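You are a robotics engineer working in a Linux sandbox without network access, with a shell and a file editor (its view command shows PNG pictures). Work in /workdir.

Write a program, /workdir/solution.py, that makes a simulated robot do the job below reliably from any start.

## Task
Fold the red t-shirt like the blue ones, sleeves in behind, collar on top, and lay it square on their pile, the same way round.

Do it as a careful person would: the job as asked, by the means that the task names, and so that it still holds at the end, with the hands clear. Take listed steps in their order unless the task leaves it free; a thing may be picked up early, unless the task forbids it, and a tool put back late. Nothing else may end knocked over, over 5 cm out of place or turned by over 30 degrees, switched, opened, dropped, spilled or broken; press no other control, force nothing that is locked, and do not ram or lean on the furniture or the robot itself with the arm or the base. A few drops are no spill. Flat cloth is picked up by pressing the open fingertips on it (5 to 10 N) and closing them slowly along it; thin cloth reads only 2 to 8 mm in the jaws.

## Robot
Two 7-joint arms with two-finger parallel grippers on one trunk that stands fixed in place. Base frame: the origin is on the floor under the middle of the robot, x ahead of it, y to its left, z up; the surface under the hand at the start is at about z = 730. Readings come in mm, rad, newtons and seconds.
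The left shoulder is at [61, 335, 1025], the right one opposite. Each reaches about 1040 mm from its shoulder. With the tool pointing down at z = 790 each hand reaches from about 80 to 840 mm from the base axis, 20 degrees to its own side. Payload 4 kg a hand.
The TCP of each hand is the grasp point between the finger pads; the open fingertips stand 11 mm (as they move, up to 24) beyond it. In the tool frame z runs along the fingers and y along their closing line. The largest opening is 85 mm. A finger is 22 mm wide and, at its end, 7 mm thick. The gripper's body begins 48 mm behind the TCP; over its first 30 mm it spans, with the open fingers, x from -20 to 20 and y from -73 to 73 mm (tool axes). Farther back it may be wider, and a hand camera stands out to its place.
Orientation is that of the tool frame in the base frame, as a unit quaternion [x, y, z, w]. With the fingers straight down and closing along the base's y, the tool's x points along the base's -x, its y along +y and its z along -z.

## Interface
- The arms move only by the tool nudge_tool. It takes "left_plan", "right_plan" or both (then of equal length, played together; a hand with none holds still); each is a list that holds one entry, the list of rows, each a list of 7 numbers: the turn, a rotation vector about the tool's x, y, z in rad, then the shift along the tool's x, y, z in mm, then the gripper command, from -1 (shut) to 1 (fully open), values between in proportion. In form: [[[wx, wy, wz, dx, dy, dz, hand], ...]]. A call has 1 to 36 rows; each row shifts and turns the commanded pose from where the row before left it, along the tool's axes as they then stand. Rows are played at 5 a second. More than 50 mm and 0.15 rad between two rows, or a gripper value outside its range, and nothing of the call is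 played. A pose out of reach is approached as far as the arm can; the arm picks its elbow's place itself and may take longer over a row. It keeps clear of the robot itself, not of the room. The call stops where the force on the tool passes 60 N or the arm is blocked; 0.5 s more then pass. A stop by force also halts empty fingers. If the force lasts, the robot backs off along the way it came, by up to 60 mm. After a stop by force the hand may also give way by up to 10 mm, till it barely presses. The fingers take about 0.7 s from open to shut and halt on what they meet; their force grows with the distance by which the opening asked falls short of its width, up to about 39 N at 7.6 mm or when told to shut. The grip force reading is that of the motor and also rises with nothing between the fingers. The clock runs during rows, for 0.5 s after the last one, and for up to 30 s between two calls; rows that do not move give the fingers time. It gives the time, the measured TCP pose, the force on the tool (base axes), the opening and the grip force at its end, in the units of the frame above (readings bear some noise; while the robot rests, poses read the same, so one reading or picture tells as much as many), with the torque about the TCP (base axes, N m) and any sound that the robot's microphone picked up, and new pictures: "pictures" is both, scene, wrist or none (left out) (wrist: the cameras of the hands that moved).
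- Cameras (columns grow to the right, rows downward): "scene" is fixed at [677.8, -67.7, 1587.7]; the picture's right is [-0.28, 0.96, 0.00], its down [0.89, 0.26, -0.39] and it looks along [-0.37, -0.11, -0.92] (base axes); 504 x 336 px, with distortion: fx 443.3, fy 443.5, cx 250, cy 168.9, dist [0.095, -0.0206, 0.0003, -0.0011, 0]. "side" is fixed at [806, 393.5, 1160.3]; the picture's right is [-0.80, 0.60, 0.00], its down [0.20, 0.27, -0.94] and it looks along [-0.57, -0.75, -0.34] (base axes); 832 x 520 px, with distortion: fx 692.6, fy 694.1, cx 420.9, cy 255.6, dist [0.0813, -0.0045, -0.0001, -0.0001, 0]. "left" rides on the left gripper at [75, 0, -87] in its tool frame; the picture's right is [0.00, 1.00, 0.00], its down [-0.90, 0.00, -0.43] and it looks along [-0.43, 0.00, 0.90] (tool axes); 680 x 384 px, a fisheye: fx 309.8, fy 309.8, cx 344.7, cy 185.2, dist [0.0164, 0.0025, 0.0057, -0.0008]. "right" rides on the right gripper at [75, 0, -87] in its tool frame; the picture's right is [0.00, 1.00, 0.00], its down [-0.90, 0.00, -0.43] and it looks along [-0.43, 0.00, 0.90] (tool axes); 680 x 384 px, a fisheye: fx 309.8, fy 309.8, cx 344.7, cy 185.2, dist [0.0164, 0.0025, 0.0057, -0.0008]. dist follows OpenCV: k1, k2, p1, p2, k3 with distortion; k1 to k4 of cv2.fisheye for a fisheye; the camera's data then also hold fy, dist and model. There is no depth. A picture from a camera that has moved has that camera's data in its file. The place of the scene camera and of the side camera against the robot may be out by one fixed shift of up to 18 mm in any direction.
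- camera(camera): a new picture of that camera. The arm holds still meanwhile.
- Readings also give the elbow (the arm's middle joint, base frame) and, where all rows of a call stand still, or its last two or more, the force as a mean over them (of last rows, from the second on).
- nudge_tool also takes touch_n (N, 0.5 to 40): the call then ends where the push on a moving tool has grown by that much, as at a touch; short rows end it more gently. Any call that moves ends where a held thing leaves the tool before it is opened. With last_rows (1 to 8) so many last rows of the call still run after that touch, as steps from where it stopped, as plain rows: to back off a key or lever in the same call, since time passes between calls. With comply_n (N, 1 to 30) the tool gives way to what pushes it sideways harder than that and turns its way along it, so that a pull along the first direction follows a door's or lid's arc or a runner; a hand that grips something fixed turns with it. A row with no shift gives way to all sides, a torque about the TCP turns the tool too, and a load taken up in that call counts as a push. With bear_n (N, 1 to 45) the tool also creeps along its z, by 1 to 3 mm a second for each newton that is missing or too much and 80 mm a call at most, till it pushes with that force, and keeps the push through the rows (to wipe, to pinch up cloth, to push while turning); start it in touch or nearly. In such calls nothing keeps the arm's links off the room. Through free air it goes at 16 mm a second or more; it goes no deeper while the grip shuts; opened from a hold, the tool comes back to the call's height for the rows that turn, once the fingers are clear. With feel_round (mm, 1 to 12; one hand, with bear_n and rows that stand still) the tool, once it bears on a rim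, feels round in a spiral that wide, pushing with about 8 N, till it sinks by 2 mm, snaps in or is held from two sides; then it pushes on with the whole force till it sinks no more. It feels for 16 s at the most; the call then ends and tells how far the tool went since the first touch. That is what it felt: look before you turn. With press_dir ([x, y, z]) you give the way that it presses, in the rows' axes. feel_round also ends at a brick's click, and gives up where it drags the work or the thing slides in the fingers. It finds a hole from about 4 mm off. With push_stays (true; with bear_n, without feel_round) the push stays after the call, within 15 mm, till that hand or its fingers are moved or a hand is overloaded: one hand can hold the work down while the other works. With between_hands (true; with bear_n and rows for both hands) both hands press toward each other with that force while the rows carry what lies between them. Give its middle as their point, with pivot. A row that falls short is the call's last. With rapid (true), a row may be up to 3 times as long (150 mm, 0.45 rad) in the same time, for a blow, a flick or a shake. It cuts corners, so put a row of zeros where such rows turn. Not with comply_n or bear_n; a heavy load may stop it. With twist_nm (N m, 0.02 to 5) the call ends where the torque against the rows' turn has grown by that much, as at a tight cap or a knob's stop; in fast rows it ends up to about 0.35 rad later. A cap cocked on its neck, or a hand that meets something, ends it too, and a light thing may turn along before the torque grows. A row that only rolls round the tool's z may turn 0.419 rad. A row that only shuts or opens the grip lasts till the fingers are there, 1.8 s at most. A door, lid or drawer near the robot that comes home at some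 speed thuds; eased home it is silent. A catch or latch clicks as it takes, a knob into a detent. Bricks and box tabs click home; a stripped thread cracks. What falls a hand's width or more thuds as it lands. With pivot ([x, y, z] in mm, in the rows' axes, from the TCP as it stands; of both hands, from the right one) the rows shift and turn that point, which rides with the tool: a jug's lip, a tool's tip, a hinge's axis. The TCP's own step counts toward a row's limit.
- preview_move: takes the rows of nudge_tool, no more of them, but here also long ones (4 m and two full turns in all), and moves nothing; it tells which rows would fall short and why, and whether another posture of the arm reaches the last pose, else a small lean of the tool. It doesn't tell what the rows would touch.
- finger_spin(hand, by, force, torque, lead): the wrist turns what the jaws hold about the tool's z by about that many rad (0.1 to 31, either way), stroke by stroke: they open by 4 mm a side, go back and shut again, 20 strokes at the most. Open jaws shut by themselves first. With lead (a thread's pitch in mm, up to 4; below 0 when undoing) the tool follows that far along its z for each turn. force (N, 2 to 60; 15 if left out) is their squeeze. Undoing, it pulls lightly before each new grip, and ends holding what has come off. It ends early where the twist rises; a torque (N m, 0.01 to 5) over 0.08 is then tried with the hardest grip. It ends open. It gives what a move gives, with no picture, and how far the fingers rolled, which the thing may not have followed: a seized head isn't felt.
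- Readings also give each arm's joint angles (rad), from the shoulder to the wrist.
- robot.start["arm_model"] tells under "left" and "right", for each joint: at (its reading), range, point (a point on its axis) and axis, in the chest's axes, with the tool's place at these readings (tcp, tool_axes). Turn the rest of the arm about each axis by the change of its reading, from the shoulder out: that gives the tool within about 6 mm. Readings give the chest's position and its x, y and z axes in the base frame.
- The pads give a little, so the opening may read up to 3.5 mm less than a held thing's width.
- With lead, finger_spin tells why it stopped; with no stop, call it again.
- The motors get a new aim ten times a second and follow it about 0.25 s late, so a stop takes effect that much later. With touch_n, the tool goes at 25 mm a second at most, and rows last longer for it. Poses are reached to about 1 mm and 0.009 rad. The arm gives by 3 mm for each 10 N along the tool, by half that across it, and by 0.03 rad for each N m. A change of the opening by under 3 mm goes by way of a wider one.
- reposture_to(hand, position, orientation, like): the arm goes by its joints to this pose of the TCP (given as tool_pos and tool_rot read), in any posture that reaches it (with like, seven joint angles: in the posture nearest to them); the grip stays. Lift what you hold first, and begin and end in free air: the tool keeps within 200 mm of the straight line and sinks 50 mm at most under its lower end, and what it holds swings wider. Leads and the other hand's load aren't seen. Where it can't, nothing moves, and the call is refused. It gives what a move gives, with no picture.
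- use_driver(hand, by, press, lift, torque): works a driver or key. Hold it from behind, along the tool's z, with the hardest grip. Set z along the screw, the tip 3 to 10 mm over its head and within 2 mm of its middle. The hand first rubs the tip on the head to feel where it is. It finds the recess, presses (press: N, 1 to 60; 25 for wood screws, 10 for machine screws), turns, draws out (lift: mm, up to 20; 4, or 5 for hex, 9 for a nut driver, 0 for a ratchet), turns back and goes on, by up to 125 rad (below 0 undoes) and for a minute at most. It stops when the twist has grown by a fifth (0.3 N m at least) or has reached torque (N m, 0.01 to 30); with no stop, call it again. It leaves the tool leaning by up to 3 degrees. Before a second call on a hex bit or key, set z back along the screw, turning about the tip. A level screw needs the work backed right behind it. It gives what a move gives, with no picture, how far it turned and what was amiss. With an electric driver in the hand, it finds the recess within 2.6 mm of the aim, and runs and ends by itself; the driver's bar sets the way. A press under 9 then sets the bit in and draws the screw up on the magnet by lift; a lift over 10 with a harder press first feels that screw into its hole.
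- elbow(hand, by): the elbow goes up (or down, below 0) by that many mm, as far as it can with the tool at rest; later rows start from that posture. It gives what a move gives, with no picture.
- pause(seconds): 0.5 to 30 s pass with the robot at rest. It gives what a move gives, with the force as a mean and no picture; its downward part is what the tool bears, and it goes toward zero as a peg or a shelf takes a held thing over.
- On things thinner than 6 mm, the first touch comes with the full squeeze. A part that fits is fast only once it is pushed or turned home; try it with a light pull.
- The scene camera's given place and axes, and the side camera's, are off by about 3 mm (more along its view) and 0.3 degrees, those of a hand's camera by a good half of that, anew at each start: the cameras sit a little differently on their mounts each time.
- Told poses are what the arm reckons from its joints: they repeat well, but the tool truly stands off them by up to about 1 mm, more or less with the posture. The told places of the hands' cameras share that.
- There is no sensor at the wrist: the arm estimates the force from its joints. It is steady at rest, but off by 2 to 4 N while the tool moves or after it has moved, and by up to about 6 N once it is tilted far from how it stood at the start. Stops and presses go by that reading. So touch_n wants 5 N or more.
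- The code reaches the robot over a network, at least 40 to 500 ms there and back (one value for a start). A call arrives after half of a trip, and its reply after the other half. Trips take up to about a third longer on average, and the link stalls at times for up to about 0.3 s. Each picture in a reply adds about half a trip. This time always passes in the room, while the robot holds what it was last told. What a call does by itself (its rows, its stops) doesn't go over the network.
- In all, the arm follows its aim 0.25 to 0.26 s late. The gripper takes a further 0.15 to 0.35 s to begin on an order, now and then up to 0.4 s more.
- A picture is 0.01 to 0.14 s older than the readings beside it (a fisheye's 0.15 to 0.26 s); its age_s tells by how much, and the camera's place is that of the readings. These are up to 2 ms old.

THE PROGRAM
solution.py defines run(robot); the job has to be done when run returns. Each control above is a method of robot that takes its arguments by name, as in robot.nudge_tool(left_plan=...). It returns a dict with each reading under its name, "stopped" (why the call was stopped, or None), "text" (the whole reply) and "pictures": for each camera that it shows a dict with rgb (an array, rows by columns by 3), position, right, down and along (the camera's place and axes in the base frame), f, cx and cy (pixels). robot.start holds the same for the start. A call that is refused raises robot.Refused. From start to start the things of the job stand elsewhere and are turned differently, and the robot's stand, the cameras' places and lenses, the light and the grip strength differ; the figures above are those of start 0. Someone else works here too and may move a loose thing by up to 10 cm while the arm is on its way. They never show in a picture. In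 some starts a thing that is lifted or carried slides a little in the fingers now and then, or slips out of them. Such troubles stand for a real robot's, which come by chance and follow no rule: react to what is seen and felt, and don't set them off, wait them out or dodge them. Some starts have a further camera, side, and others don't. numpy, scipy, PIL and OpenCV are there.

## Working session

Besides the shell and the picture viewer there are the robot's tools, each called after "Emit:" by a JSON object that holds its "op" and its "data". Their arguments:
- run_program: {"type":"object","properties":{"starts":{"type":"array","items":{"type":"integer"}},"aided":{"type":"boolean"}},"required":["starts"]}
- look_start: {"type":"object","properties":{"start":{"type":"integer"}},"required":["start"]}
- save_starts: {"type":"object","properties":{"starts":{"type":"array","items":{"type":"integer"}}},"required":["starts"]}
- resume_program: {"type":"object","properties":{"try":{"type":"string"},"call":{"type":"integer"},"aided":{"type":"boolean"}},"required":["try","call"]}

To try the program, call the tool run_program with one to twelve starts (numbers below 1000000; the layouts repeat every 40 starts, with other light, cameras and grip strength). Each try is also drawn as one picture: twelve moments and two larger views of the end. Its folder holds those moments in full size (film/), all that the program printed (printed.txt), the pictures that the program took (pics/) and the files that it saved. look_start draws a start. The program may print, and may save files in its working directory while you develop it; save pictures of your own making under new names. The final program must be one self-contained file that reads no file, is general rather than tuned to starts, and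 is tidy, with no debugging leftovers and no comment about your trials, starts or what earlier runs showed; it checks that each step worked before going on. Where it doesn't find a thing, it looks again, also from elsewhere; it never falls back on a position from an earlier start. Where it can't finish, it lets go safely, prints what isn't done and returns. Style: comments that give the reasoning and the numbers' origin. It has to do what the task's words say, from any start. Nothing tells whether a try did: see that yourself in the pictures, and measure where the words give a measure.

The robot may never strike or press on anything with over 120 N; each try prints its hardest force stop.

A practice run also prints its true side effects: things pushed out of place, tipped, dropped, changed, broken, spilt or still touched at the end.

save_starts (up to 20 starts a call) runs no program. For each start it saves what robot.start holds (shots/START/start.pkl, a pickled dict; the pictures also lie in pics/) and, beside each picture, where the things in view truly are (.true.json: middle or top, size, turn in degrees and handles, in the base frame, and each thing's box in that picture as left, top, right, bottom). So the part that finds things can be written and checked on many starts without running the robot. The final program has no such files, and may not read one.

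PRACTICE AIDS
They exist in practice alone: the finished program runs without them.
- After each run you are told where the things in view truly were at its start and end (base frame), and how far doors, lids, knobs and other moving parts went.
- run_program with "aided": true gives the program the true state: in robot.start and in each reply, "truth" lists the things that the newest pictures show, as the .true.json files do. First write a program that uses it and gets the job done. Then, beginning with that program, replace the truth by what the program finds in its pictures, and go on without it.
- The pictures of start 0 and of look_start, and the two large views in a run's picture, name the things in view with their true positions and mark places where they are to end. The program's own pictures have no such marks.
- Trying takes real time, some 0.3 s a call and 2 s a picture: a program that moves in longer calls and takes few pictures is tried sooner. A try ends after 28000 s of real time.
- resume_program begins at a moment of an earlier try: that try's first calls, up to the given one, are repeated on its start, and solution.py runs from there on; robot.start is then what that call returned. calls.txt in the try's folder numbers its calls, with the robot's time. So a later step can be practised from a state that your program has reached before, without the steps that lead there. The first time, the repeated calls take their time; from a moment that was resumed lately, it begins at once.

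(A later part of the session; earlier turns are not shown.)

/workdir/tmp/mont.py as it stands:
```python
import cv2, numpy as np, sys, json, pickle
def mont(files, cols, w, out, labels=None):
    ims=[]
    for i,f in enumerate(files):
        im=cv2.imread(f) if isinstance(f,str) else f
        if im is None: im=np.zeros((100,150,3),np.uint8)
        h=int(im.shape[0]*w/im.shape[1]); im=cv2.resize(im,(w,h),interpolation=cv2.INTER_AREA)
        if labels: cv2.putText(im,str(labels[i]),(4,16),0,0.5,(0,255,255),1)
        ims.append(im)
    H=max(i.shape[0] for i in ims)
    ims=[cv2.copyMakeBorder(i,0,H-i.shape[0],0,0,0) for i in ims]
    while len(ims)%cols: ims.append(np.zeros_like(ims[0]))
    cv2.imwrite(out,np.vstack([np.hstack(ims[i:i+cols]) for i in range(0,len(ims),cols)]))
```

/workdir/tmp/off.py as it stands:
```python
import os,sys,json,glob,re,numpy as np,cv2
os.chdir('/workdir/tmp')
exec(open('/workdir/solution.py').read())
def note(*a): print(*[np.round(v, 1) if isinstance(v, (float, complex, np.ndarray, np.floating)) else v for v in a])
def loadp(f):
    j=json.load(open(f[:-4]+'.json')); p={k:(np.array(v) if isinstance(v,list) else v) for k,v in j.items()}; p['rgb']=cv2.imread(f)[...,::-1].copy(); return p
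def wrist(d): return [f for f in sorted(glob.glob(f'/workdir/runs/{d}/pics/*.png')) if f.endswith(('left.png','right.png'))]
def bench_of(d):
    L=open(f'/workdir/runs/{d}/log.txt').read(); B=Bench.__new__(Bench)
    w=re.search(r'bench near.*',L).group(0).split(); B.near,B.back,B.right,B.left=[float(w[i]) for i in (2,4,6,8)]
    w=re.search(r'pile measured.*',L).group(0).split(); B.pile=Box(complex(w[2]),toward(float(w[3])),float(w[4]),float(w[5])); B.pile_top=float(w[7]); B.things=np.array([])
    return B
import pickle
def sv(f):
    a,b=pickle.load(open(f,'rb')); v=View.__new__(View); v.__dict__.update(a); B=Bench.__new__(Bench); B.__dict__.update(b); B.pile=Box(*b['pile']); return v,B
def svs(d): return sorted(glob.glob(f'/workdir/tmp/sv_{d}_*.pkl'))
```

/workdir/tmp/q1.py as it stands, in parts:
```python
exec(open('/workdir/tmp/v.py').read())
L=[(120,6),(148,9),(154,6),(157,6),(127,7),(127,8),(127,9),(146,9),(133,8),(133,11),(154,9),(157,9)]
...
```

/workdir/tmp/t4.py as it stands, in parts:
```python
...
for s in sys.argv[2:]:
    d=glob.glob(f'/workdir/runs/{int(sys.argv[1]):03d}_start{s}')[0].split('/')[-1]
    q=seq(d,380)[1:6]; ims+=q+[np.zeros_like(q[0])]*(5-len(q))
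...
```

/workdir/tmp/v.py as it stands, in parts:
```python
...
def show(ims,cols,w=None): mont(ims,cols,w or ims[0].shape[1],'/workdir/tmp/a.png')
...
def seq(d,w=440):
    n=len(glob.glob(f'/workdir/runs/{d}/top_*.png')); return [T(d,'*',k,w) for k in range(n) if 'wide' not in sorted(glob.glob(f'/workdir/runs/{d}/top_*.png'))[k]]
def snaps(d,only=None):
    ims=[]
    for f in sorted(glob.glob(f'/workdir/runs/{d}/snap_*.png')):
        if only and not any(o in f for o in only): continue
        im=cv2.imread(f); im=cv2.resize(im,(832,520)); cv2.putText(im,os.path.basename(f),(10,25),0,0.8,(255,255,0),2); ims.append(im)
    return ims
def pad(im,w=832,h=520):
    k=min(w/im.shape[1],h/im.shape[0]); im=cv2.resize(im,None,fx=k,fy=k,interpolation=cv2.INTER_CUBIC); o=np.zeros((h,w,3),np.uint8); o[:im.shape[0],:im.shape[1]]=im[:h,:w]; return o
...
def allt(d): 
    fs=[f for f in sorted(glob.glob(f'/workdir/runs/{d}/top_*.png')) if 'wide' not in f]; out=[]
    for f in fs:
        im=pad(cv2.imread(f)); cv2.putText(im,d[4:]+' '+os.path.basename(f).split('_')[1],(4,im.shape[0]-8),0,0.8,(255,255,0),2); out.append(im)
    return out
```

Emit:
{"op": "run_program", "data": {"starts": [160,163,164,168,171,174,179,180,183,190,191,195], "aided": false}}

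```text
start 160: the program ran to its end; ended at 267 s after 72 calls; force stops 0; side effects: none; picture: runs/032_start160/film.png
truly, at the start (base frame, mm): red t-shirt middle [557.0, -108.0, 769.0], its own corners (two of the hem, then the upper outer ends) [[518.0, -235.0, 732.0], [540.0, -155.0, 732.0], [626.0, -119.0, 731.0], [439.0, -193.0, 731.0]], the middle of its top edge [562.0, 13.0, 732.0], 14% lying open; folded blue t-shirt middle [515.0, -469.0, 759.0], turned -91.0 degrees; folded blue t-shirt middle [532.0, -466.0, 739.0], turned -93.0 degrees
truly, at the end (base frame, mm): red t-shirt middle [557.0, -60.0, 745.0], its own corners (two of the hem, then the upper outer ends) [[782.0, -355.0, 734.0], [517.0, -309.0, 732.0], [517.0, 204.0, 736.0], [545.0, 28.0, 731.0]], the middle of its top edge [372.0, 12.0, 768.0], 43% lying open; folded blue t-shirt middle [515.0, -469.0, 759.0], turned -91.0 degrees; folded blue t-shirt middle [532.0, -466.0, 739.0], turned -93.0 degrees

start 163: the program ran to its end; ended at 305 s after 93 calls; force stops 0; side effects: none; picture: runs/032_start163/film.png
truly, at the start (base frame, mm): red t-shirt middle [546.0, -11.0, 769.0], its own corners (two of the hem, then the upper outer ends) [[495.0, -133.0, 732.0], [524.0, -56.0, 732.0], [613.0, -27.0, 731.0], [420.0, -83.0, 731.0]], the middle of its top edge [562.0, 110.0, 732.0], 14% lying open; folded blue t-shirt middle [539.0, -388.0, 759.0], turned -87.0 degrees; folded blue t-shirt middle [554.0, -380.0, 739.0], turned -90.0 degrees; winding key middle [381.0, 420.0, 774.0], turned -90.0 degrees; blue cell middle [381.0, 480.0, 755.0], turned -90.0 degrees
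truly, at the end (base frame, mm): red t-shirt middle [549.0, 25.0, 747.0], its own corners (two of the hem, then the upper outer ends) [[524.0, -174.0, 732.0], [787.0, -236.0, 734.0], [545.0, 146.0, 747.0], [452.0, 228.0, 760.0]], the middle of its top edge [349.0, 162.0, 732.0], 37% lying open; folded blue t-shirt middle [539.0, -388.0, 759.0], turned -87.0 degrees; folded blue t-shirt middle [554.0, -380.0, 739.0], turned -90.0 degrees

start 164: the program ran to its end; ended at 255 s after 72 calls; force stops 0; side effects: none; picture: runs/032_start164/film.png
truly, at the start (base frame, mm): red t-shirt middle [553.0, 100.0, 769.0], its own corners (two of the hem, then the upper outer ends) [[512.0, -26.0, 732.0], [535.0, 54.0, 732.0], [621.0, 89.0, 731.0], [434.0, 17.0, 731.0]], the middle of its top edge [560.0, 222.0, 732.0], 14% lying open; folded blue t-shirt middle [542.0, -266.0, 759.0], turned -92.0 degrees; folded blue t-shirt middle [559.0, -265.0, 739.0], turned -95.0 degrees; winding key middle [381.0, 520.0, 774.0], turned -90.0 degrees; blue cell middle [381.0, 580.0, 755.0], turned -90.0 degrees
truly, at the end (base frame, mm): red t-shirt middle [552.0, 114.0, 741.0], its own corners (two of the hem, then the upper outer ends) [[493.0, 192.0, 755.0], [326.0, 241.0, 771.0], [330.0, 234.0, 733.0], [860.0, -103.0, 739.0]], the middle of its top edge [504.0, -95.0, 736.0], 47% lying open; folded blue t-shirt middle [542.0, -266.0, 759.0], turned -92.0 degrees; folded blue t-shirt middle [559.0, -265.0, 739.0], turned -94.0 degrees
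Trying again, since the left hand holds no cloth.

start 168: the program ran to its end; ended at 256 s after 72 calls; force stops 0; side effects: none; picture: runs/032_start168/film.png
truly, at the start (base frame, mm): red t-shirt middle [501.0, 31.0, 769.0], its own corners (two of the hem, then the upper outer ends) [[402.0, -57.0, 732.0], [462.0, 0.0, 732.0], [554.0, -13.0, 731.0], [356.0, 20.0, 731.0]], the middle of its top edge [568.0, 132.0, 732.0], 14% lying open; winding key middle [431.0, 470.0, 774.0], turned -90.0 degrees; folded blue t-shirt middle [602.0, -303.0, 759.0], turned -93.0 degrees; folded blue t-shirt middle [619.0, -303.0, 739.0], turned -96.0 degrees; blue cell middle [431.0, 530.0, 755.0], turned -90.0 degrees; eye loupe middle [366.0, 520.0, 748.0], turned -90.0 degrees
truly, at the end (base frame, mm): red t-shirt middle [582.0, 68.0, 742.0], its own corners (two of the hem, then the upper outer ends) [[486.0, 172.0, 736.0], [345.0, 203.0, 757.0], [402.0, 247.0, 731.0], [841.0, -215.0, 734.0]], the middle of its top edge [546.0, -90.0, 732.0], 36% lying open; folded blue t-shirt middle [602.0, -303.0, 759.0], turned -93.0 degrees; folded blue t-shirt middle [619.0, -303.0, 739.0], turned -96.0 degrees

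start 171: the program ran to its end; ended at 302 s after 92 calls; force stops 0; side effects: none; picture: runs/032_start171/film.png
truly, at the start (base frame, mm): red t-shirt middle [536.0, 109.0, 769.0], its own corners (two of the hem, then the upper outer ends) [[460.0, 1.0, 732.0], [505.0, 70.0, 732.0], [598.0, 78.0, 731.0], [398.0, 66.0, 731.0]], the middle of its top edge [579.0, 222.0, 732.0], 14% lying open; folded blue t-shirt middle [491.0, -278.0, 759.0], turned -84.0 degrees; folded blue t-shirt middle [505.0, -267.0, 739.0], turned -87.0 degrees; winding key middle [381.0, 520.0, 774.0], turned -90.0 degrees; blue cell middle [381.0, 580.0, 755.0], turned -90.0 degrees; eye loupe middle [316.0, 570.0, 748.0], turned -90.0 degrees
truly, at the end (base frame, mm): red t-shirt middle [539.0, 195.0, 748.0], its own corners (two of the hem, then the upper outer ends) [[634.0, 45.0, 732.0], [530.0, -10.0, 731.0], [354.0, 272.0, 786.0], [447.0, 210.0, 731.0]], the middle of its top edge [360.0, 211.0, 732.0], 26% lying open; folded blue t-shirt middle [491.0, -278.0, 759.0], turned -84.0 degrees; folded blue t-shirt middle [505.0, -267.0, 739.0], turned -87.0 degrees
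Trying again, since the left hand holds no cloth.

start 174: the program ran to its end; ended at 433 s after 116 calls; force stops 0; side effects: none; picture: runs/032_start174/film.png
truly, at the start (base frame, mm): red t-shirt middle [549.0, -368.0, 769.0], its own corners (two of the hem, then the upper outer ends) [[540.0, -500.0, 732.0], [543.0, -418.0, 732.0], [618.0, -362.0, 731.0], [454.0, -477.0, 731.0]], the middle of its top edge [527.0, -249.0, 732.0], 14% lying open; winding key middle [431.0, 70.0, 774.0], turned -90.0 degrees; blue cell middle [431.0, 130.0, 755.0], turned -90.0 degrees; eye loupe middle [366.0, 120.0, 748.0], turned -90.0 degrees; folded blue t-shirt middle [561.0, -710.0, 759.0], turned -100.0 degrees
truly, at the end (base frame, mm): red t-shirt middle [735.0, -703.0, 762.0], its own corners (two of the hem, then the upper outer ends) [[755.0, -769.0, 732.0], [709.0, -857.0, 732.0], [747.0, -739.0, 758.0], [820.0, -459.0, 735.0]], the middle of its top edge [779.0, -779.0, 732.0], 24% lying open; folded blue t-shirt middle [535.0, -747.0, 739.0], turned -129.0 degrees; folded blue t-shirt middle [485.0, -749.0, 759.0], turned -149.0 degrees

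start 179: the program ran to its end; ended at 390 s after 126 calls; force stops 0; side effects: none; picture: runs/032_start179/film.png
truly, at the start (base frame, mm): red t-shirt middle [489.0, -435.0, 769.0], its own corners (two of the hem, then the upper outer ends) [[412.0, -543.0, 732.0], [458.0, -474.0, 732.0], [551.0, -466.0, 731.0], [350.0, -478.0, 731.0]], the middle of its top edge [531.0, -321.0, 732.0], 14% lying open; winding key middle [381.0, 20.0, 774.0], turned -90.0 degrees; duster middle [554.0, 133.0, 748.0], its own corners [[636.0, 197.0, 741.0], [645.0, 106.0, 737.0], [480.0, 139.0, 731.0], [536.0, 226.0, 731.0]], 25% lying open; blue cell middle [381.0, 80.0, 755.0], turned -90.0 degrees; blue cell middle [391.0, 155.0, 755.0], turned -90.0 degrees; eye loupe middle [316.0, 70.0, 748.0], turned -90.0 degrees; folded blue t-shirt middle [515.0, -759.0, 759.0], turned -101.0 degrees; grease pot middle [316.0, 140.0, 749.0], turned -90.0 degrees; folded blue t-shirt middle [530.0, -757.0, 739.0], turned -103.0 degrees; oil bottle middle [396.0, 220.0, 766.0], turned -90.0 degrees; dust blower middle [321.0, 210.0, 774.0], turned -90.0 degrees
truly, at the end (base frame, mm): red t-shirt middle [696.0, -784.0, 760.0], its own corners (two of the hem, then the upper outer ends) [[819.0, -758.0, 731.0], [704.0, -930.0, 754.0], [795.0, -799.0, 757.0], [757.0, -831.0, 745.0]], the middle of its top edge [813.0, -854.0, 732.0], 24% lying open; folded blue t-shirt middle [466.0, -799.0, 759.0], turned -125.0 degrees; folded blue t-shirt middle [510.0, -776.0, 739.0], turned -114.0 degrees
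Trying again, since an edge of the shirt was not seen.
Trying again, since an edge of the shirt was not seen.

start 180: the program ran to its end; ended at 256 s after 72 calls; force stops 0; side effects: none; picture: runs/032_start180/film.png
truly, at the start (base frame, mm): red t-shirt middle [439.0, -281.0, 769.0], its own corners (two of the hem, then the upper outer ends) [[408.0, -410.0, 732.0], [425.0, -329.0, 732.0], [508.0, -287.0, 731.0], [326.0, -373.0, 731.0]], the middle of its top edge [437.0, -160.0, 732.0], 14% lying open; folded blue t-shirt middle [402.0, -607.0, 759.0], turned -89.0 degrees; folded blue t-shirt middle [419.0, -602.0, 739.0], turned -92.0 degrees; winding key middle [331.0, 170.0, 774.0], turned -90.0 degrees; duster middle [504.0, 283.0, 748.0], its own corners [[586.0, 347.0, 741.0], [595.0, 256.0, 737.0], [430.0, 289.0, 731.0], [486.0, 376.0, 731.0]], 25% lying open; blue cell middle [331.0, 230.0, 755.0], turned -90.0 degrees
truly, at the end (base frame, mm): red t-shirt middle [570.0, -246.0, 745.0], its own corners (two of the hem, then the upper outer ends) [[454.0, 5.0, 733.0], [290.0, -139.0, 753.0], [423.0, -205.0, 731.0], [684.0, -366.0, 735.0]], the middle of its top edge [678.0, -470.0, 732.0], 36% lying open; folded blue t-shirt middle [402.0, -607.0, 759.0], turned -89.0 degrees; folded blue t-shirt middle [419.0, -602.0, 739.0], turned -92.0 degrees

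start 183: the program ran to its end; ended at 265 s after 81 calls; force stops 0; side effects: none; picture: runs/032_start183/film.png
truly, at the start (base frame, mm): red t-shirt middle [434.0, 46.0, 769.0], its own corners (two of the hem, then the upper outer ends) [[409.0, -84.0, 732.0], [422.0, -3.0, 732.0], [503.0, 43.0, 731.0], [326.0, -51.0, 731.0]], the middle of its top edge [427.0, 167.0, 732.0], 14% lying open; folded blue t-shirt middle [438.0, -327.0, 759.0], turned -82.0 degrees; folded blue t-shirt middle [452.0, -313.0, 739.0], turned -85.0 degrees; winding key middle [331.0, 470.0, 774.0], turned -90.0 degrees
truly, at the end (base frame, mm): red t-shirt middle [436.0, -335.0, 780.0], its own corners (two of the hem, then the upper outer ends) [[560.0, -259.0, 773.0], [562.0, -384.0, 775.0], [499.0, -278.0, 788.0], [520.0, -403.0, 778.0]], the middle of its top edge [625.0, -305.0, 768.0], 30% lying open; folded blue t-shirt middle [438.0, -327.0, 759.0], turned -82.0 degrees; folded blue t-shirt middle [452.0, -313.0, 739.0], turned -85.0 degrees
The red shirt lies folded on the pile.

start 190: the program ran to its end; ended at 292 s after 81 calls; force stops 0; side effects: none; picture: runs/032_start190/film.png
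truly, at the start (base frame, mm): red t-shirt middle [519.0, -100.0, 769.0], its own corners (two of the hem, then the upper outer ends) [[450.0, -213.0, 732.0], [491.0, -141.0, 732.0], [583.0, -127.0, 731.0], [384.0, -153.0, 731.0]], the middle of its top edge [554.0, 16.0, 732.0], 14% lying open; folded blue t-shirt middle [459.0, -461.0, 759.0], turned -92.0 degrees; folded blue t-shirt middle [476.0, -460.0, 739.0], turned -94.0 degrees
truly, at the end (base frame, mm): red t-shirt middle [615.0, -80.0, 748.0], its own corners (two of the hem, then the upper outer ends) [[488.0, 210.0, 732.0], [480.0, 155.0, 738.0], [497.0, -156.0, 739.0], [700.0, -96.0, 745.0]], the middle of its top edge [809.0, -294.0, 731.0], 39% lying open; folded blue t-shirt middle [459.0, -461.0, 759.0], turned -92.0 degrees; folded blue t-shirt middle [476.0, -460.0, 739.0], turned -94.0 degrees
Trying again, since a move was stopped: stopped in row 14 (right hand): the held thing left the tool; the commanded pose is now the measured one.

start 191: the program ran to its end; ended at 273 s after 78 calls; force stops 0; side effects: none; picture: runs/032_start191/film.png
truly, at the start (base frame, mm): red t-shirt middle [582.0, -132.0, 769.0], its own corners (two of the hem, then the upper outer ends) [[554.0, -261.0, 732.0], [569.0, -180.0, 732.0], [651.0, -136.0, 731.0], [472.0, -226.0, 731.0]], the middle of its top edge [577.0, -11.0, 732.0], 14% lying open; folded blue t-shirt middle [487.0, -468.0, 759.0], turned -95.0 degrees; folded blue t-shirt middle [503.0, -471.0, 739.0], turned -98.0 degrees; winding key middle [381.0, 320.0, 774.0], turned -90.0 degrees; eye loupe middle [316.0, 370.0, 748.0], turned -90.0 degrees; blue cell middle [381.0, 380.0, 755.0], turned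 -90.0 degrees
truly, at the end (base frame, mm): red t-shirt middle [542.0, -85.0, 749.0], its own corners (two of the hem, then the upper outer ends) [[376.0, -157.0, 734.0], [552.0, -237.0, 734.0], [585.0, -203.0, 739.0], [309.0, -7.0, 751.0]], the middle of its top edge [509.0, -3.0, 732.0], 32% lying open; folded blue t-shirt middle [487.0, -471.0, 759.0], turned -96.0 degrees; folded blue t-shirt middle [503.0, -471.0, 739.0], turned -98.0 degrees

start 195: the program ran to its end; ended at 352 s after 100 calls; force stops 0; side effects: none; picture: runs/032_start195/film.png
truly, at the start (base frame, mm): red t-shirt middle [586.0, 65.0, 769.0], its own corners (two of the hem, then the upper outer ends) [[496.0, -33.0, 732.0], [550.0, 30.0, 732.0], [643.0, 26.0, 731.0], [443.0, 39.0, 731.0]], the middle of its top edge [642.0, 172.0, 732.0], 14% lying open; folded blue t-shirt middle [534.0, -327.0, 759.0], turned -84.0 degrees; folded blue t-shirt middle [548.0, -315.0, 739.0], turned -86.0 degrees; winding key middle [431.0, 470.0, 774.0], turned -90.0 degrees; blue cell middle [431.0, 530.0, 755.0], turned -90.0 degrees; eye loupe middle [366.0, 520.0, 748.0], turned -90.0 degrees
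truly, at the end (base frame, mm): red t-shirt middle [539.0, -326.0, 779.0], its own corners (two of the hem, then the upper outer ends) [[638.0, -241.0, 774.0], [648.0, -384.0, 777.0], [632.0, -288.0, 781.0], [625.0, -366.0, 775.0]], the middle of its top edge [728.0, -300.0, 756.0], 31% lying open; folded blue t-shirt middle [534.0, -327.0, 759.0], turned -84.0 degrees; folded blue t-shirt middle [548.0, -315.0, 739.0], turned -86.0 degrees
The red shirt lies folded on the pile.
```

```bash
cd /workdir; python3 tmp/lg.py 032 2>&1 | cut -c1-200; python3 tmp/t7.py $(ls runs | grep -E '^032_') 2>&1
```

```text
032_start160 
   #12 [s48.5 w69 sd1 c0 shy f0] open_out ['85.1', '4.0'] diag(span618 s57.4 w-97 sd-1 off706 y) 
   #32 [s71.9 w62 sd-1 c0 shy f0] open_out ['85.1', '6.8'] diag(span578 s58.7 w146 sd1 off237 N) 
   #52 [s66.9 w-134 sd1 c0 shy f0] open_out ['85.1', '3.5'] diag(span665 s64.1 w123 sd1 off189 y)
032_start163 
   #12 [s50.7 w169 sd-1 c0 shy f0] open_out ['85.1', '4.3'] diag(span600 s93.4 w124 sd1 off138 y) 
   #35 [s108.6 w88 sd-1 c0 shy f101] fold_lengthwise ['5.2', '4.9'] 
      box (573.8+69.1j) 45.7 680.3 298.6 sticks [15.1  3.7 12.7] print off (-4.4-28.1j) 99.1 
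      box (573.8+69.1j) 45.7 680.3 298.6 sticks [15.1  3.7 12.7] print off (-4.4-28.1j) 99.1 
   #53 [s72.3 w148 sd-1 c0 shy f1] open_out ['84.8', '4.0'] diag(span634 s70.4 w56 sd-1 off138 N) 
   #73 [s45.4 w100 sd1 c0 shy f0] open_out ['85.1', '2.0'] diag(span626 s58.0 w137 sd1 off155 N)
032_start164 
   #12 [s45.2 w69 sd-1 c0 shy f0] open_out ['85.3', '4.4'] diag(span613 s52.2 w131 sd1 off142 N) 
   #32 [s61.8 w74 sd-1 c0 shy f0] open_out ['85.3', '3.1'] diag(span572 s101.1 w-120 sd1 off591 N) !#46 the left hand holds no cloth 
   #52 [s117.4 w-109 sd-1 c0 shy f0] open_out ['85.3', '3.7'] diag(span661 s126.0 w-141 sd1 off518 y)
032_start168 
   #12 [s36.2 w94 sd1 c0 shy f0] open_out ['85.1', '6.9'] diag(span602 s58.2 w-96 sd-1 off696 y) 
   #32 [s64.1 w-132 sd1 c0 shy f0] open_out ['85.1', '5.6'] diag(span629 s68.5 w-76 sd-1 off601 y) 
   #52 [s69.9 w-46 sd-1 c0 shy f0] open_out ['85.1', '3.3'] diag(span684 s129.1 w-141 sd1 off568 y)
032_start171 
   #12 [s53.5 w149 sd-1 c0 shy f0] open_out ['85.3', '5.8'] diag(span596 s46.1 w135 sd1 off161 N) 
   #32 [s91.7 w-125 sd1 c0 shy f0] open_out ['85.3', '2.2'] diag(span684 s75.3 w116 sd1 off47 y) 
   #59 [s117.6 w94 sd-1 c0 shy f0] open_out ['85.3', '6.1'] !#65 the left hand holds no cloth 
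   #72 [s62.8 w153 sd1 c0 shy f0] open_out ['85.3', '7.2'] diag(span380 s58.5 w-126 sd1 off499 y)
032_start174 
   #12 [s48.2 w80 sd-1 c0 shy f0] open_out ['85.3', '4.4'] diag(span665 s67.3 w124 sd1 off82 y) 
   #32 [s88.6 w-136 sd1 c0 shy f0] open_out ['85.3', '3.1'] diag(span585 s85.3 w-2 sd-1 off398 N) 
   #52 [s60.9 w-162 sd-1 c0 shy f101] open_out ['85.3', '4.1'] diag(span695 s121.6 w133 sd1 off109 y) 
   #81 [s135.5 w91 sd-1 c0 shy f101] fold_lengthwise ['3.7', '3.7'] 
      box (626.1-271.2j) 53.0 680.6 283.8 sticks [5.  5.8 2. ] print off (0.5+7.3j) 100.0 
   #95  fold_across ['8.5', '6.8'] 
      box (559.5-360.2j) 51.8 386.4 283.7 sticks [5.5 1.8 3.9] print off (3.8+2.6j) 97.7 
   #103  lay_on_pile ['6.5', '8.5']
032_start179 
   #12 [s51.2 w154 sd-1 c0 shy f0] open_out ['85.2', '6.0'] diag(span675 s85.8 w129 sd1 off96 y) 
   #38 [s115.9 w87 sd-1 c0 shy f101] fold_lengthwise ['7.2', '6.4'] 
      box (588.3-313.4j) 46.7 687.9 296.8 sticks [ 4.  16.2  5.3] print off (9.8+32.3j) 100.0 
      box (588.3-313.4j) 46.7 687.9 296.8 sticks [ 4.  16.2  5.3] print off (9.8+32.3j) 100.0 
   #52 [s61.8 w-128 sd1 c0 shy f1] open_out ['84.8', '6.0'] diag(span558 s92.8 w112 sd1 off124 y) 
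   #79 [s126.7 w80 sd-1 c0 shy f101] fold_lengthwise ['3.6', '6.0'] 
      box (569.1-323.8j) 47.2 696.2 285.4 sticks [ 4.3 12.9  6.3] print off (-3.5+1.2j) 100.0 
   #95  fold_across ['8.0', '7.6'] 
      box (507.6-408.6j) 48.2 390.5 306.2 sticks [ 2.2 18.   6.8] print off (-4.5+7.5j) 100.0 
   #103  lay_on_pile ['7.6', '8.8'] 
   PACKET misfit 886.2 [145.5+109.6j 127.2 +99.9j 221.5+127.8j 203.2+118.1j] mends 0 
   #116  draw_square ['85.2', '84.8'] !#116 an edge of the shirt was not seen 
   PACKET misfit 848.6 [129. +118.9j 136. +105.7j 205.1+112.j  212.2 +98.8j] mends 1 
   #121  draw_square ['85.2', '84.8'] !#121 an edge of the shirt was not seen 
      box (691.4-809.5j) 55.9 337.5 318.0 sticks [24.4 28.1 42.6] print off (86.3+24.8j) 62.9 
      box (691.4-809.5j) 55.9 337.5 318.0 sticks [24.4 28.1 42.6] print off (86.3+24.8j) 62.9
032_start180 
   #12 [s47.7 w77 sd-1 c0 shy f0] open_out ['85.3', '4.7'] diag(span647 s77.4 w149 sd1 off215 y) 
   #32 [s97.7 w-131 sd1 c0 shy f0] open_out ['85.3', '2.1'] diag(span692 s64.9 w121 sd1 off63 y) 
   #52 [s72.1 w-140 sd1 c0 shy f0] open_out ['85.3', '3.1'] diag(span627 s92.5 w-118 sd1 off655 N)
032_start183 
   #12 [s47.9 w77 sd-1 c0 shy f0] open_out ['85.3', '4.1'] diag(span635 s84.3 w127 sd1 off107 y) 
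   #36 [s118.5 w87 sd-1 c0 shy f101] fold_lengthwise ['3.5', '2.7'] 
      box (535.9+147.7j) 45.5 681.7 274.3 sticks [11.9  2.1  6.4] print off (0.7+8.7j) 100.0 
   #50  fold_across ['6.8', '8.1'] 
      box (455.4+74.5j) 46.1 380.2 283.5 sticks [12.   4.2  3.2] print off (5.8+1.8j) 99.6 
   #58  lay_on_pile ['10.8', '10.0'] 
      box (536.6-319.2j) 9.2 320.2 280.8 sticks [1.9 3.6 1.7] print off (69.5+12.9j) 100.0 
   PACKET misfit 509.3 [ 62.8 -6.7j  71.2 +1.2j 118.9-16.3j 127.3 -8.4j] mends 0 
   #70  draw_square ['5.7', '7.3'] 
      box (452.8-327.9j) 6.0 377.4 292.6 sticks [9.4 9.8 1.8] print off (2.6+13.7j) 100.0 
   PACKET misfit 65.6 [15.1 -8.2j  7.6-12.1j 14.1 +1.6j  6.5 -2.3j] mends 1 
   DONE
032_start190 
   #12 [s52.8 w158 sd-1 c0 shy f0] open_out ['85.0', '8.6'] diag(span638 s59.5 w-105 sd-1 off715 y) 
   #32 [s73.5 w-115 sd-1 c0 shy f0] open_out ['85.0', '2.3'] !#36 a move was stopped: stopped in row 14 (right hand):  
   #41 [s82.6 w-15 sd1 c0 shy f0] open_out ['85.0', '4.3'] diag(span642 s72.5 w-32 sd-1 off725 N) 
   #61 [s72.4 w-134 sd1 c0 shy f0] open_out ['85.0', '3.1'] diag(span588 s79.4 w-105 sd-1 off666 y)
032_start191 
   #12 [s46.0 w74 sd-1 c0 shy f0] open_out ['85.0', '5.2'] diag(span668 s76.1 w128 sd1 off100 y) 
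   #36 [s115.0 w91 sd-1 c0 shy f101] fold_lengthwise ['3.1', '4.5'] 
      box (552.1-16.8j) 36.0 689.5 302.2 sticks [12.2  2.9  7.7] print off (-4.1-17.2j) 100.0 
   #50  fold_across ['3.5', '6.3'] 
      box (465-83.3j) 34.2 388.5 318.3 sticks [10.7  2.1  3.4] print off (1.7-20.7j) 100.0 
      box (465-83.3j) 34.2 388.5 318.3 sticks [10.7  2.1  3.4] print off (1.7-20.7j) 100.0 
   #58 [s67.9 w96 sd1 c0 shy f1] open_out ['84.7', '2.1'] diag(span427 s61.0 w124 sd-1 off295 y)
032_start195 
   #12 [s52.6 w148 sd-1 c0 shy f0] open_out ['85.1', '6.4'] diag(span622 s94.4 w120 sd1 off97 y) 
   #36 [s112.5 w90 sd-1 c0 shy f101] fold_lengthwise ['6.7', '3.6'] 
      box (602.8+136.6j) 50.7 683.3 287.9 sticks [9.2 3.9 3.5] print off (-3.2+4.1j) 100.0 
   #51  fold_across ['8.4', '8.4'] 
      box (534.3+51.8j) 50.0 381.2 290.2 sticks [3.8 2.4 4.6] print off (4+1.1j) 100.0 
   #59  lay_on_pile ['7.6', '7.6'] 
      box (634-323.5j) 5.3 334.2 298.4 sticks [3.8 3.7 5.3] print off (64.5+2.4j) 100.0 
   PACKET misfit 473.3 [ 77.2 -4.8j  74.1-12.8j 118.3 -1.4j 115.3 -9.4j] mends 0 
   #70  draw_square ['2.5', '6.4'] 
      box (553.5-330.3j) 4.5 389.7 292.8 sticks [1.8 6.4 1.5] print off (-3.5+8.9j) 100.0 
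   PACKET misfit 104.2 [26.  -9.j  19.3-11.3j 11.8 +0.j   5.  -2.3j] mends 1 
   #80  draw_square ['2.5', '5.6'] 
      box (553.8-329.3j) 4.7 384.8 299.0 sticks [3.7 7.9 1.3] print off (6.9+8.1j) 100.0 
   PACKET misfit 94.7 [23.7 -4.3j 17.5-12.9j 14.3 +3.7j  8.1 -4.9j] mends 2 
   #90  draw_square ['5.9', '5.9'] 
      box (553.3-325.2j) 4.3 381.5 299.9 sticks [7.1 5.4 1.1] print off (10.1+6.3j) 100.0 
   PACKET misfit 91.1 [22.8 -0.9j 14.8-10.3j 16.8 +9.2j  8.8 -0.2j] mends 3 
   DONE
032_start163 74 L 682 
   far   149  162  168  173  176  174  166  150  159  155  121 
   near   96  105  115  119  121  119  121  117  118  113   98 
   sum   245  267  283  291  297  293  287  267  277  267  219
032_start174 128 L 681 
   far   115  123  127  129  132  133  132  134  132  124  117 
   near  138  141  143  144  142  143  146  148  149  141  130 
   sum   253  264  270  273  274  276  278  282  281  266  247
032_start179 74 L 688 
   far   113  112  111  112  111  109  107  109  115  112  114 
   near  140  147  149  154  157  164  169  176  180  177  162 
   sum   253  259  260  266  267  273  276  285  294  289  276
032_start179 127 L 696 
   far   141  139  137  134  133  137  137  136  138  139  137 
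   near  124  130  130  131  133  129  132  139  143  137  129 
   sum   265  269  268  265  266  266  269  275  282  276  266
032_start183 71 L 682 
   far   116  114  112  110  110  115  122  122  126  128  126 
   near  141  140  143  144  145  144  145  143  144  145  144 
   sum   257  255  255  253  255  259  267  264  270  273  270
032_start191 71 L 689 
   far   138  139  141  145  148  157  161  168  168  167  167 
   near  127  131  133  132  130  129  130  132  134  132  118 
   sum   265  270  274  277  278  286  291  300  301  299  285
032_start195 73 L 683 
   far   118  120  124  129  134  138  140  139  136  128  116 
   near  145  148  146  144  143  142  142  144  147  148  129 
   sum   263  268  270  273  276  280  282  283  283  276  246
```

```bash
cd /workdir; cat > tmp/q2.py <<'E'
import sys
exec(open('/workdir/tmp/v.py').read())
ims=[]
for s in sys.argv[2:]:
    d=glob.glob(f'/workdir/runs/{int(sys.argv[1]):03d}_start{s}')[0]
    F=[f for f in sorted(glob.glob(d+'/top_*.png')) if any(k in f for k in('see','tail','diag'))][:9]
    q=[]
    for f in F:
        im=pad(cv2.imread(f),330,216); cv2.putText(im,s+' '+os.path.basename(f).split('_')[1],(3,210),0,0.5,(255,0,0),2); q.append(im)
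    ims+=q+[np.zeros_like(q[0])]*(-len(q)%3)
show(ims,6,330)
E
python3 tmp/q2.py 32 160 164 168 180 190 171
```

```text
(no output)
```

View /workdir/tmp/a.png

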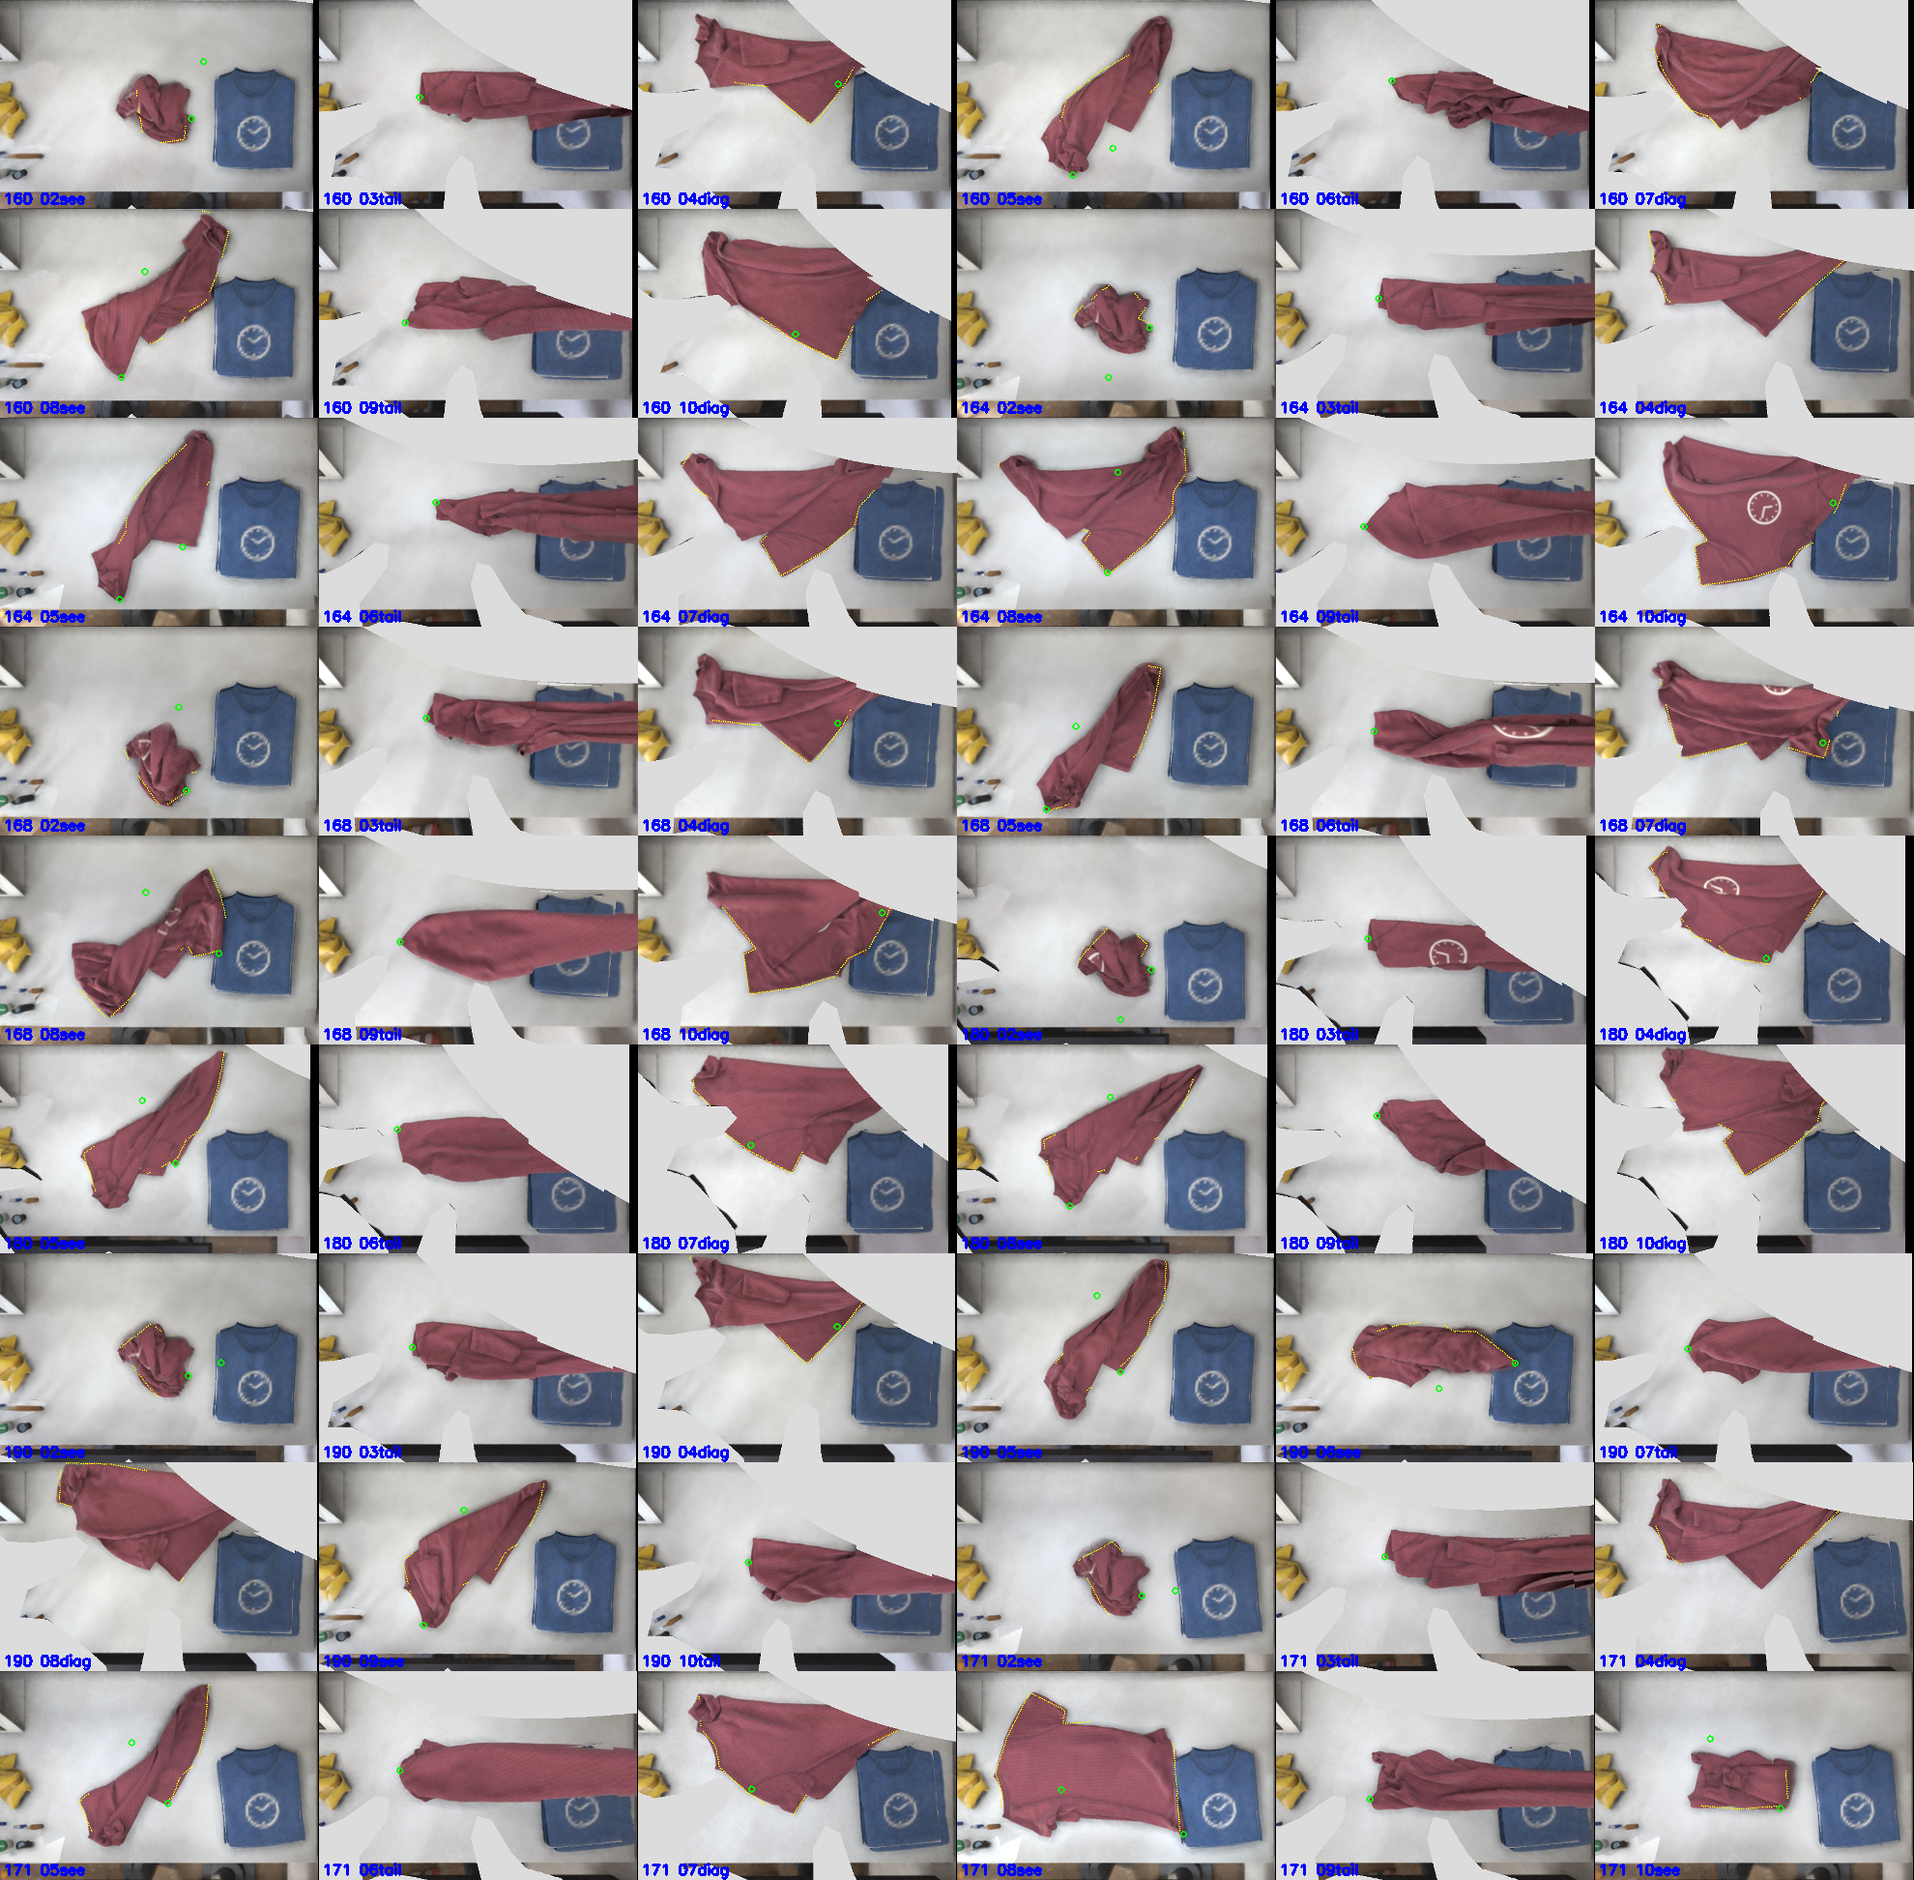

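```bash
cd /workdir; for s in 174 179; do awk '/STEP lay_on_pile/{f=1} f{print}' runs/032_start$s/log.txt | grep -v -E "truth|MATCH" | cut -c1-180 | head -24; done; cat > tmp/q3.py <<'E'
exec(open('/workdir/tmp/v.py').read())
ims=[]
for s in (174,179):
    d=f'032_start{s}'; ims+=snaps(d)[:2]+allt(d)[-1:]
for s in (183,195):
    d=f'032_start{s}'; ims+=snaps(d)[-1:]+allt(d)[-2:]
show(ims,3,640)
E
python3 tmp/q3.py
```

```text
STEP lay_on_pile
  #104 nudge t=393.2 real=3952 L(484,-260,15) r52 l17 o54.1 F2 sw8 R(673,-411,15) r52 l16 o54.4 F2 sw25 ey-405
  #105 nudge t=398.4 real=3994 L(487,-266,7) r52 l18 o6.5 F7 sw8 R(670,-407,12) r52 l16 o8.5 F14 sw27 ey-405
  #106 nudge t=403.7 real=4030 L(586,-284,281) r-11 l27 o3.1 F2 sw6 R(542,-511,281) r-11 l1 o7.1 F5 sw8 ey-411
  #108 nudge t=408.3 real=4056 L(796,-326,57) r-11 l59 o3.1 F4 sw36 R(752,-551,55) r-11 l22 o7.1 F4 sw6 ey-439
  #109 nudge t=411.0 real=4074 L(797,-323,185) r-11 l59 o51.7 F3 sw26 R(751,-552,54) r-11 l22 o7.1 F1 sw5 ey-438
  #110 nudge t=416.2 real=4126 L(797,-324,186) r-11 l59 o51.7 F3 sw25 R(692,-856,55) r-11 l22 o7.1 F2 sw21 ey-617
  #111 nudge t=419.0 real=4143 L(797,-324,186) r-11 l59 o51.7 F3 sw25 R(692,-855,184) r-11 l25 o51.7 F3 sw19 ey-599
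  #113 nudge t=423.5 real=4146 L(446,-183,392) r-53 l19 o85.3 F2 sw19 R(692,-855,186) r-11 l25 o51.7 F2 sw19 ey-599
  #114 repos t=427.0 real=4148 L(445,-183,392) r-53 l19 o85.3 F2 sw19 R(408,-685,393) r-45 l19 o51.7 F1 sw3 ey-387
  #115 nudge t=429.4 real=4150 L(445,-182,394) r-53 l19 o85.3 F1 sw19 R(408,-686,392) r-45 l19 o85.3 F3 sw3 ey-388
  #116 nudge t=432.5 real=4153 L(686,-129,370) r-36 l34 o85.3 F2 sw11 R(676,-674,386) r-29 l25 o85.3 F2 sw10 ey-466
pile (512.8-742.7j) 20.8
SEE box (743.1-679.4j) 70.5 487.0 245.7 sticks [42.5 11.1 24.5] print off (-86.1-59.4j) 36.9
SEE box (743.1-679.4j) 70.5 487.0 245.7 sticks [42.5 11.1 24.5] print off (-86.1-59.4j) 36.9
   start (623.9-687.4j) 12 
STEP lay_on_pile
  #104 nudge t=335.3 real=3680 L(433,-298,15) r48 l20 o54.4 F3 sw4 R(627,-471,16) r48 l16 o54.0 F1 sw40 ey-458
  #105 nudge t=339.4 real=3719 L(437,-308,13) r49 l21 o7.6 F10 sw3 R(624,-469,11) r49 l16 o8.8 F13 sw40 ey-458
  #106 nudge t=344.6 real=3759 L(539,-328,280) r-11 l28 o6.4 F2 sw8 R(496,-569,288) r-11 l0 o7.2 F2 sw14 ey-433
  #108 nudge t=348.4 real=3787 L(751,-369,60) r-11 l59 o6.4 F2 sw36 R(707,-611,58) r-11 l22 o7.2 F3 sw17 ey-482
  #109 nudge t=350.6 real=3801 L(751,-366,187) r-11 l59 o51.2 F6 sw24 R(707,-612,59) r-11 l22 o7.2 F2 sw16 ey-482
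  #110 nudge t=355.5 real=3840 L(751,-367,190) r-11 l59 o51.2 F3 sw24 R(646,-915,59) r-11 l24 o7.2 F2 sw29 ey-650
  #111 nudge t=357.8 real=3851 L(751,-368,190) r-11 l59 o51.2 F3 sw24 R(646,-915,189) r-11 l27 o50.8 F1 sw26 ey-629
  #113 nudge t=361.0 real=3854 L(398,-229,392) r-59 l19 o85.2 F1 sw22 R(646,-915,189) r-11 l28 o50.8 F1 sw27 ey-629
  #114 repos t=364.2 real=3856 L(398,-229,391) r-59 l19 o85.2 F1 sw22 R(365,-731,393) r-53 l19 o50.8 F1 sw6 ey-399
  #115 nudge t=365.5 real=3859 L(398,-229,392) r-59 l19 o85.2 F2 sw22 R(366,-732,392) r-53 l19 o84.8 F2 sw7 ey-401
  #116 nudge t=368.6 real=3862 L(644,-171,370) r-41 l34 o85.2 F3 sw16 R(650,-727,392) r-34 l22 o84.8 F1 sw12 ey-503
pile (478-794.3j) -34.5
SEE box (686.2-799.2j) -38.0 297.3 299.3 sticks [ 7.6 34.7  9.7] print off (60.6+7.4j) 53.2
PACKET misfit 886.2 [145.5+109.6j 127.2 +99.9j 221.5+127.8j 203.2+118.1j] mends 0
STEP draw_square
SETBACK an edge of the shirt was not seen
  #117 nudge t=370.2 real=3863 L(644,-171,370) r-41 l34 o85.2 F2 sw16 R(650,-727,391) r-34 l22 o84.8 F1 sw12 ey-503
  #118 repos t=373.3 real=3865 L(643,-171,370) r-41 l34 o85.2 F1 sw16 R(329,-764,393) r-58 l19 o84.8 F1 sw3 ey-406
  #119 nudge t=375.2 real=3866 L(398,-263,392) r-61 l20 o85.2 F3 sw20 R(329,-764,393) r-58 l19 o84.8 F1 sw3 ey-406
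  #120 nudge t=376.6 real=3868 L(399,-264,393) r-61 l20 o85.2 F3 sw19 R(329,-764,392) r-58 l19 o84.8 F1 sw2 ey-408
  #121 nudge t=379.3 real=3871 L(646,-203,370) r-43 l34 o85.2 F2 sw15 R(614,-761,390) r-38 l22 o84.8 F1 sw12 ey-510
pile (477.3-794.8j) -34.8
SEE box (679.5-802.8j) -33.5 296.7 302.2 sticks [ 3.1 38.  15.2] print off (64.1+12.9j) 52.0
```

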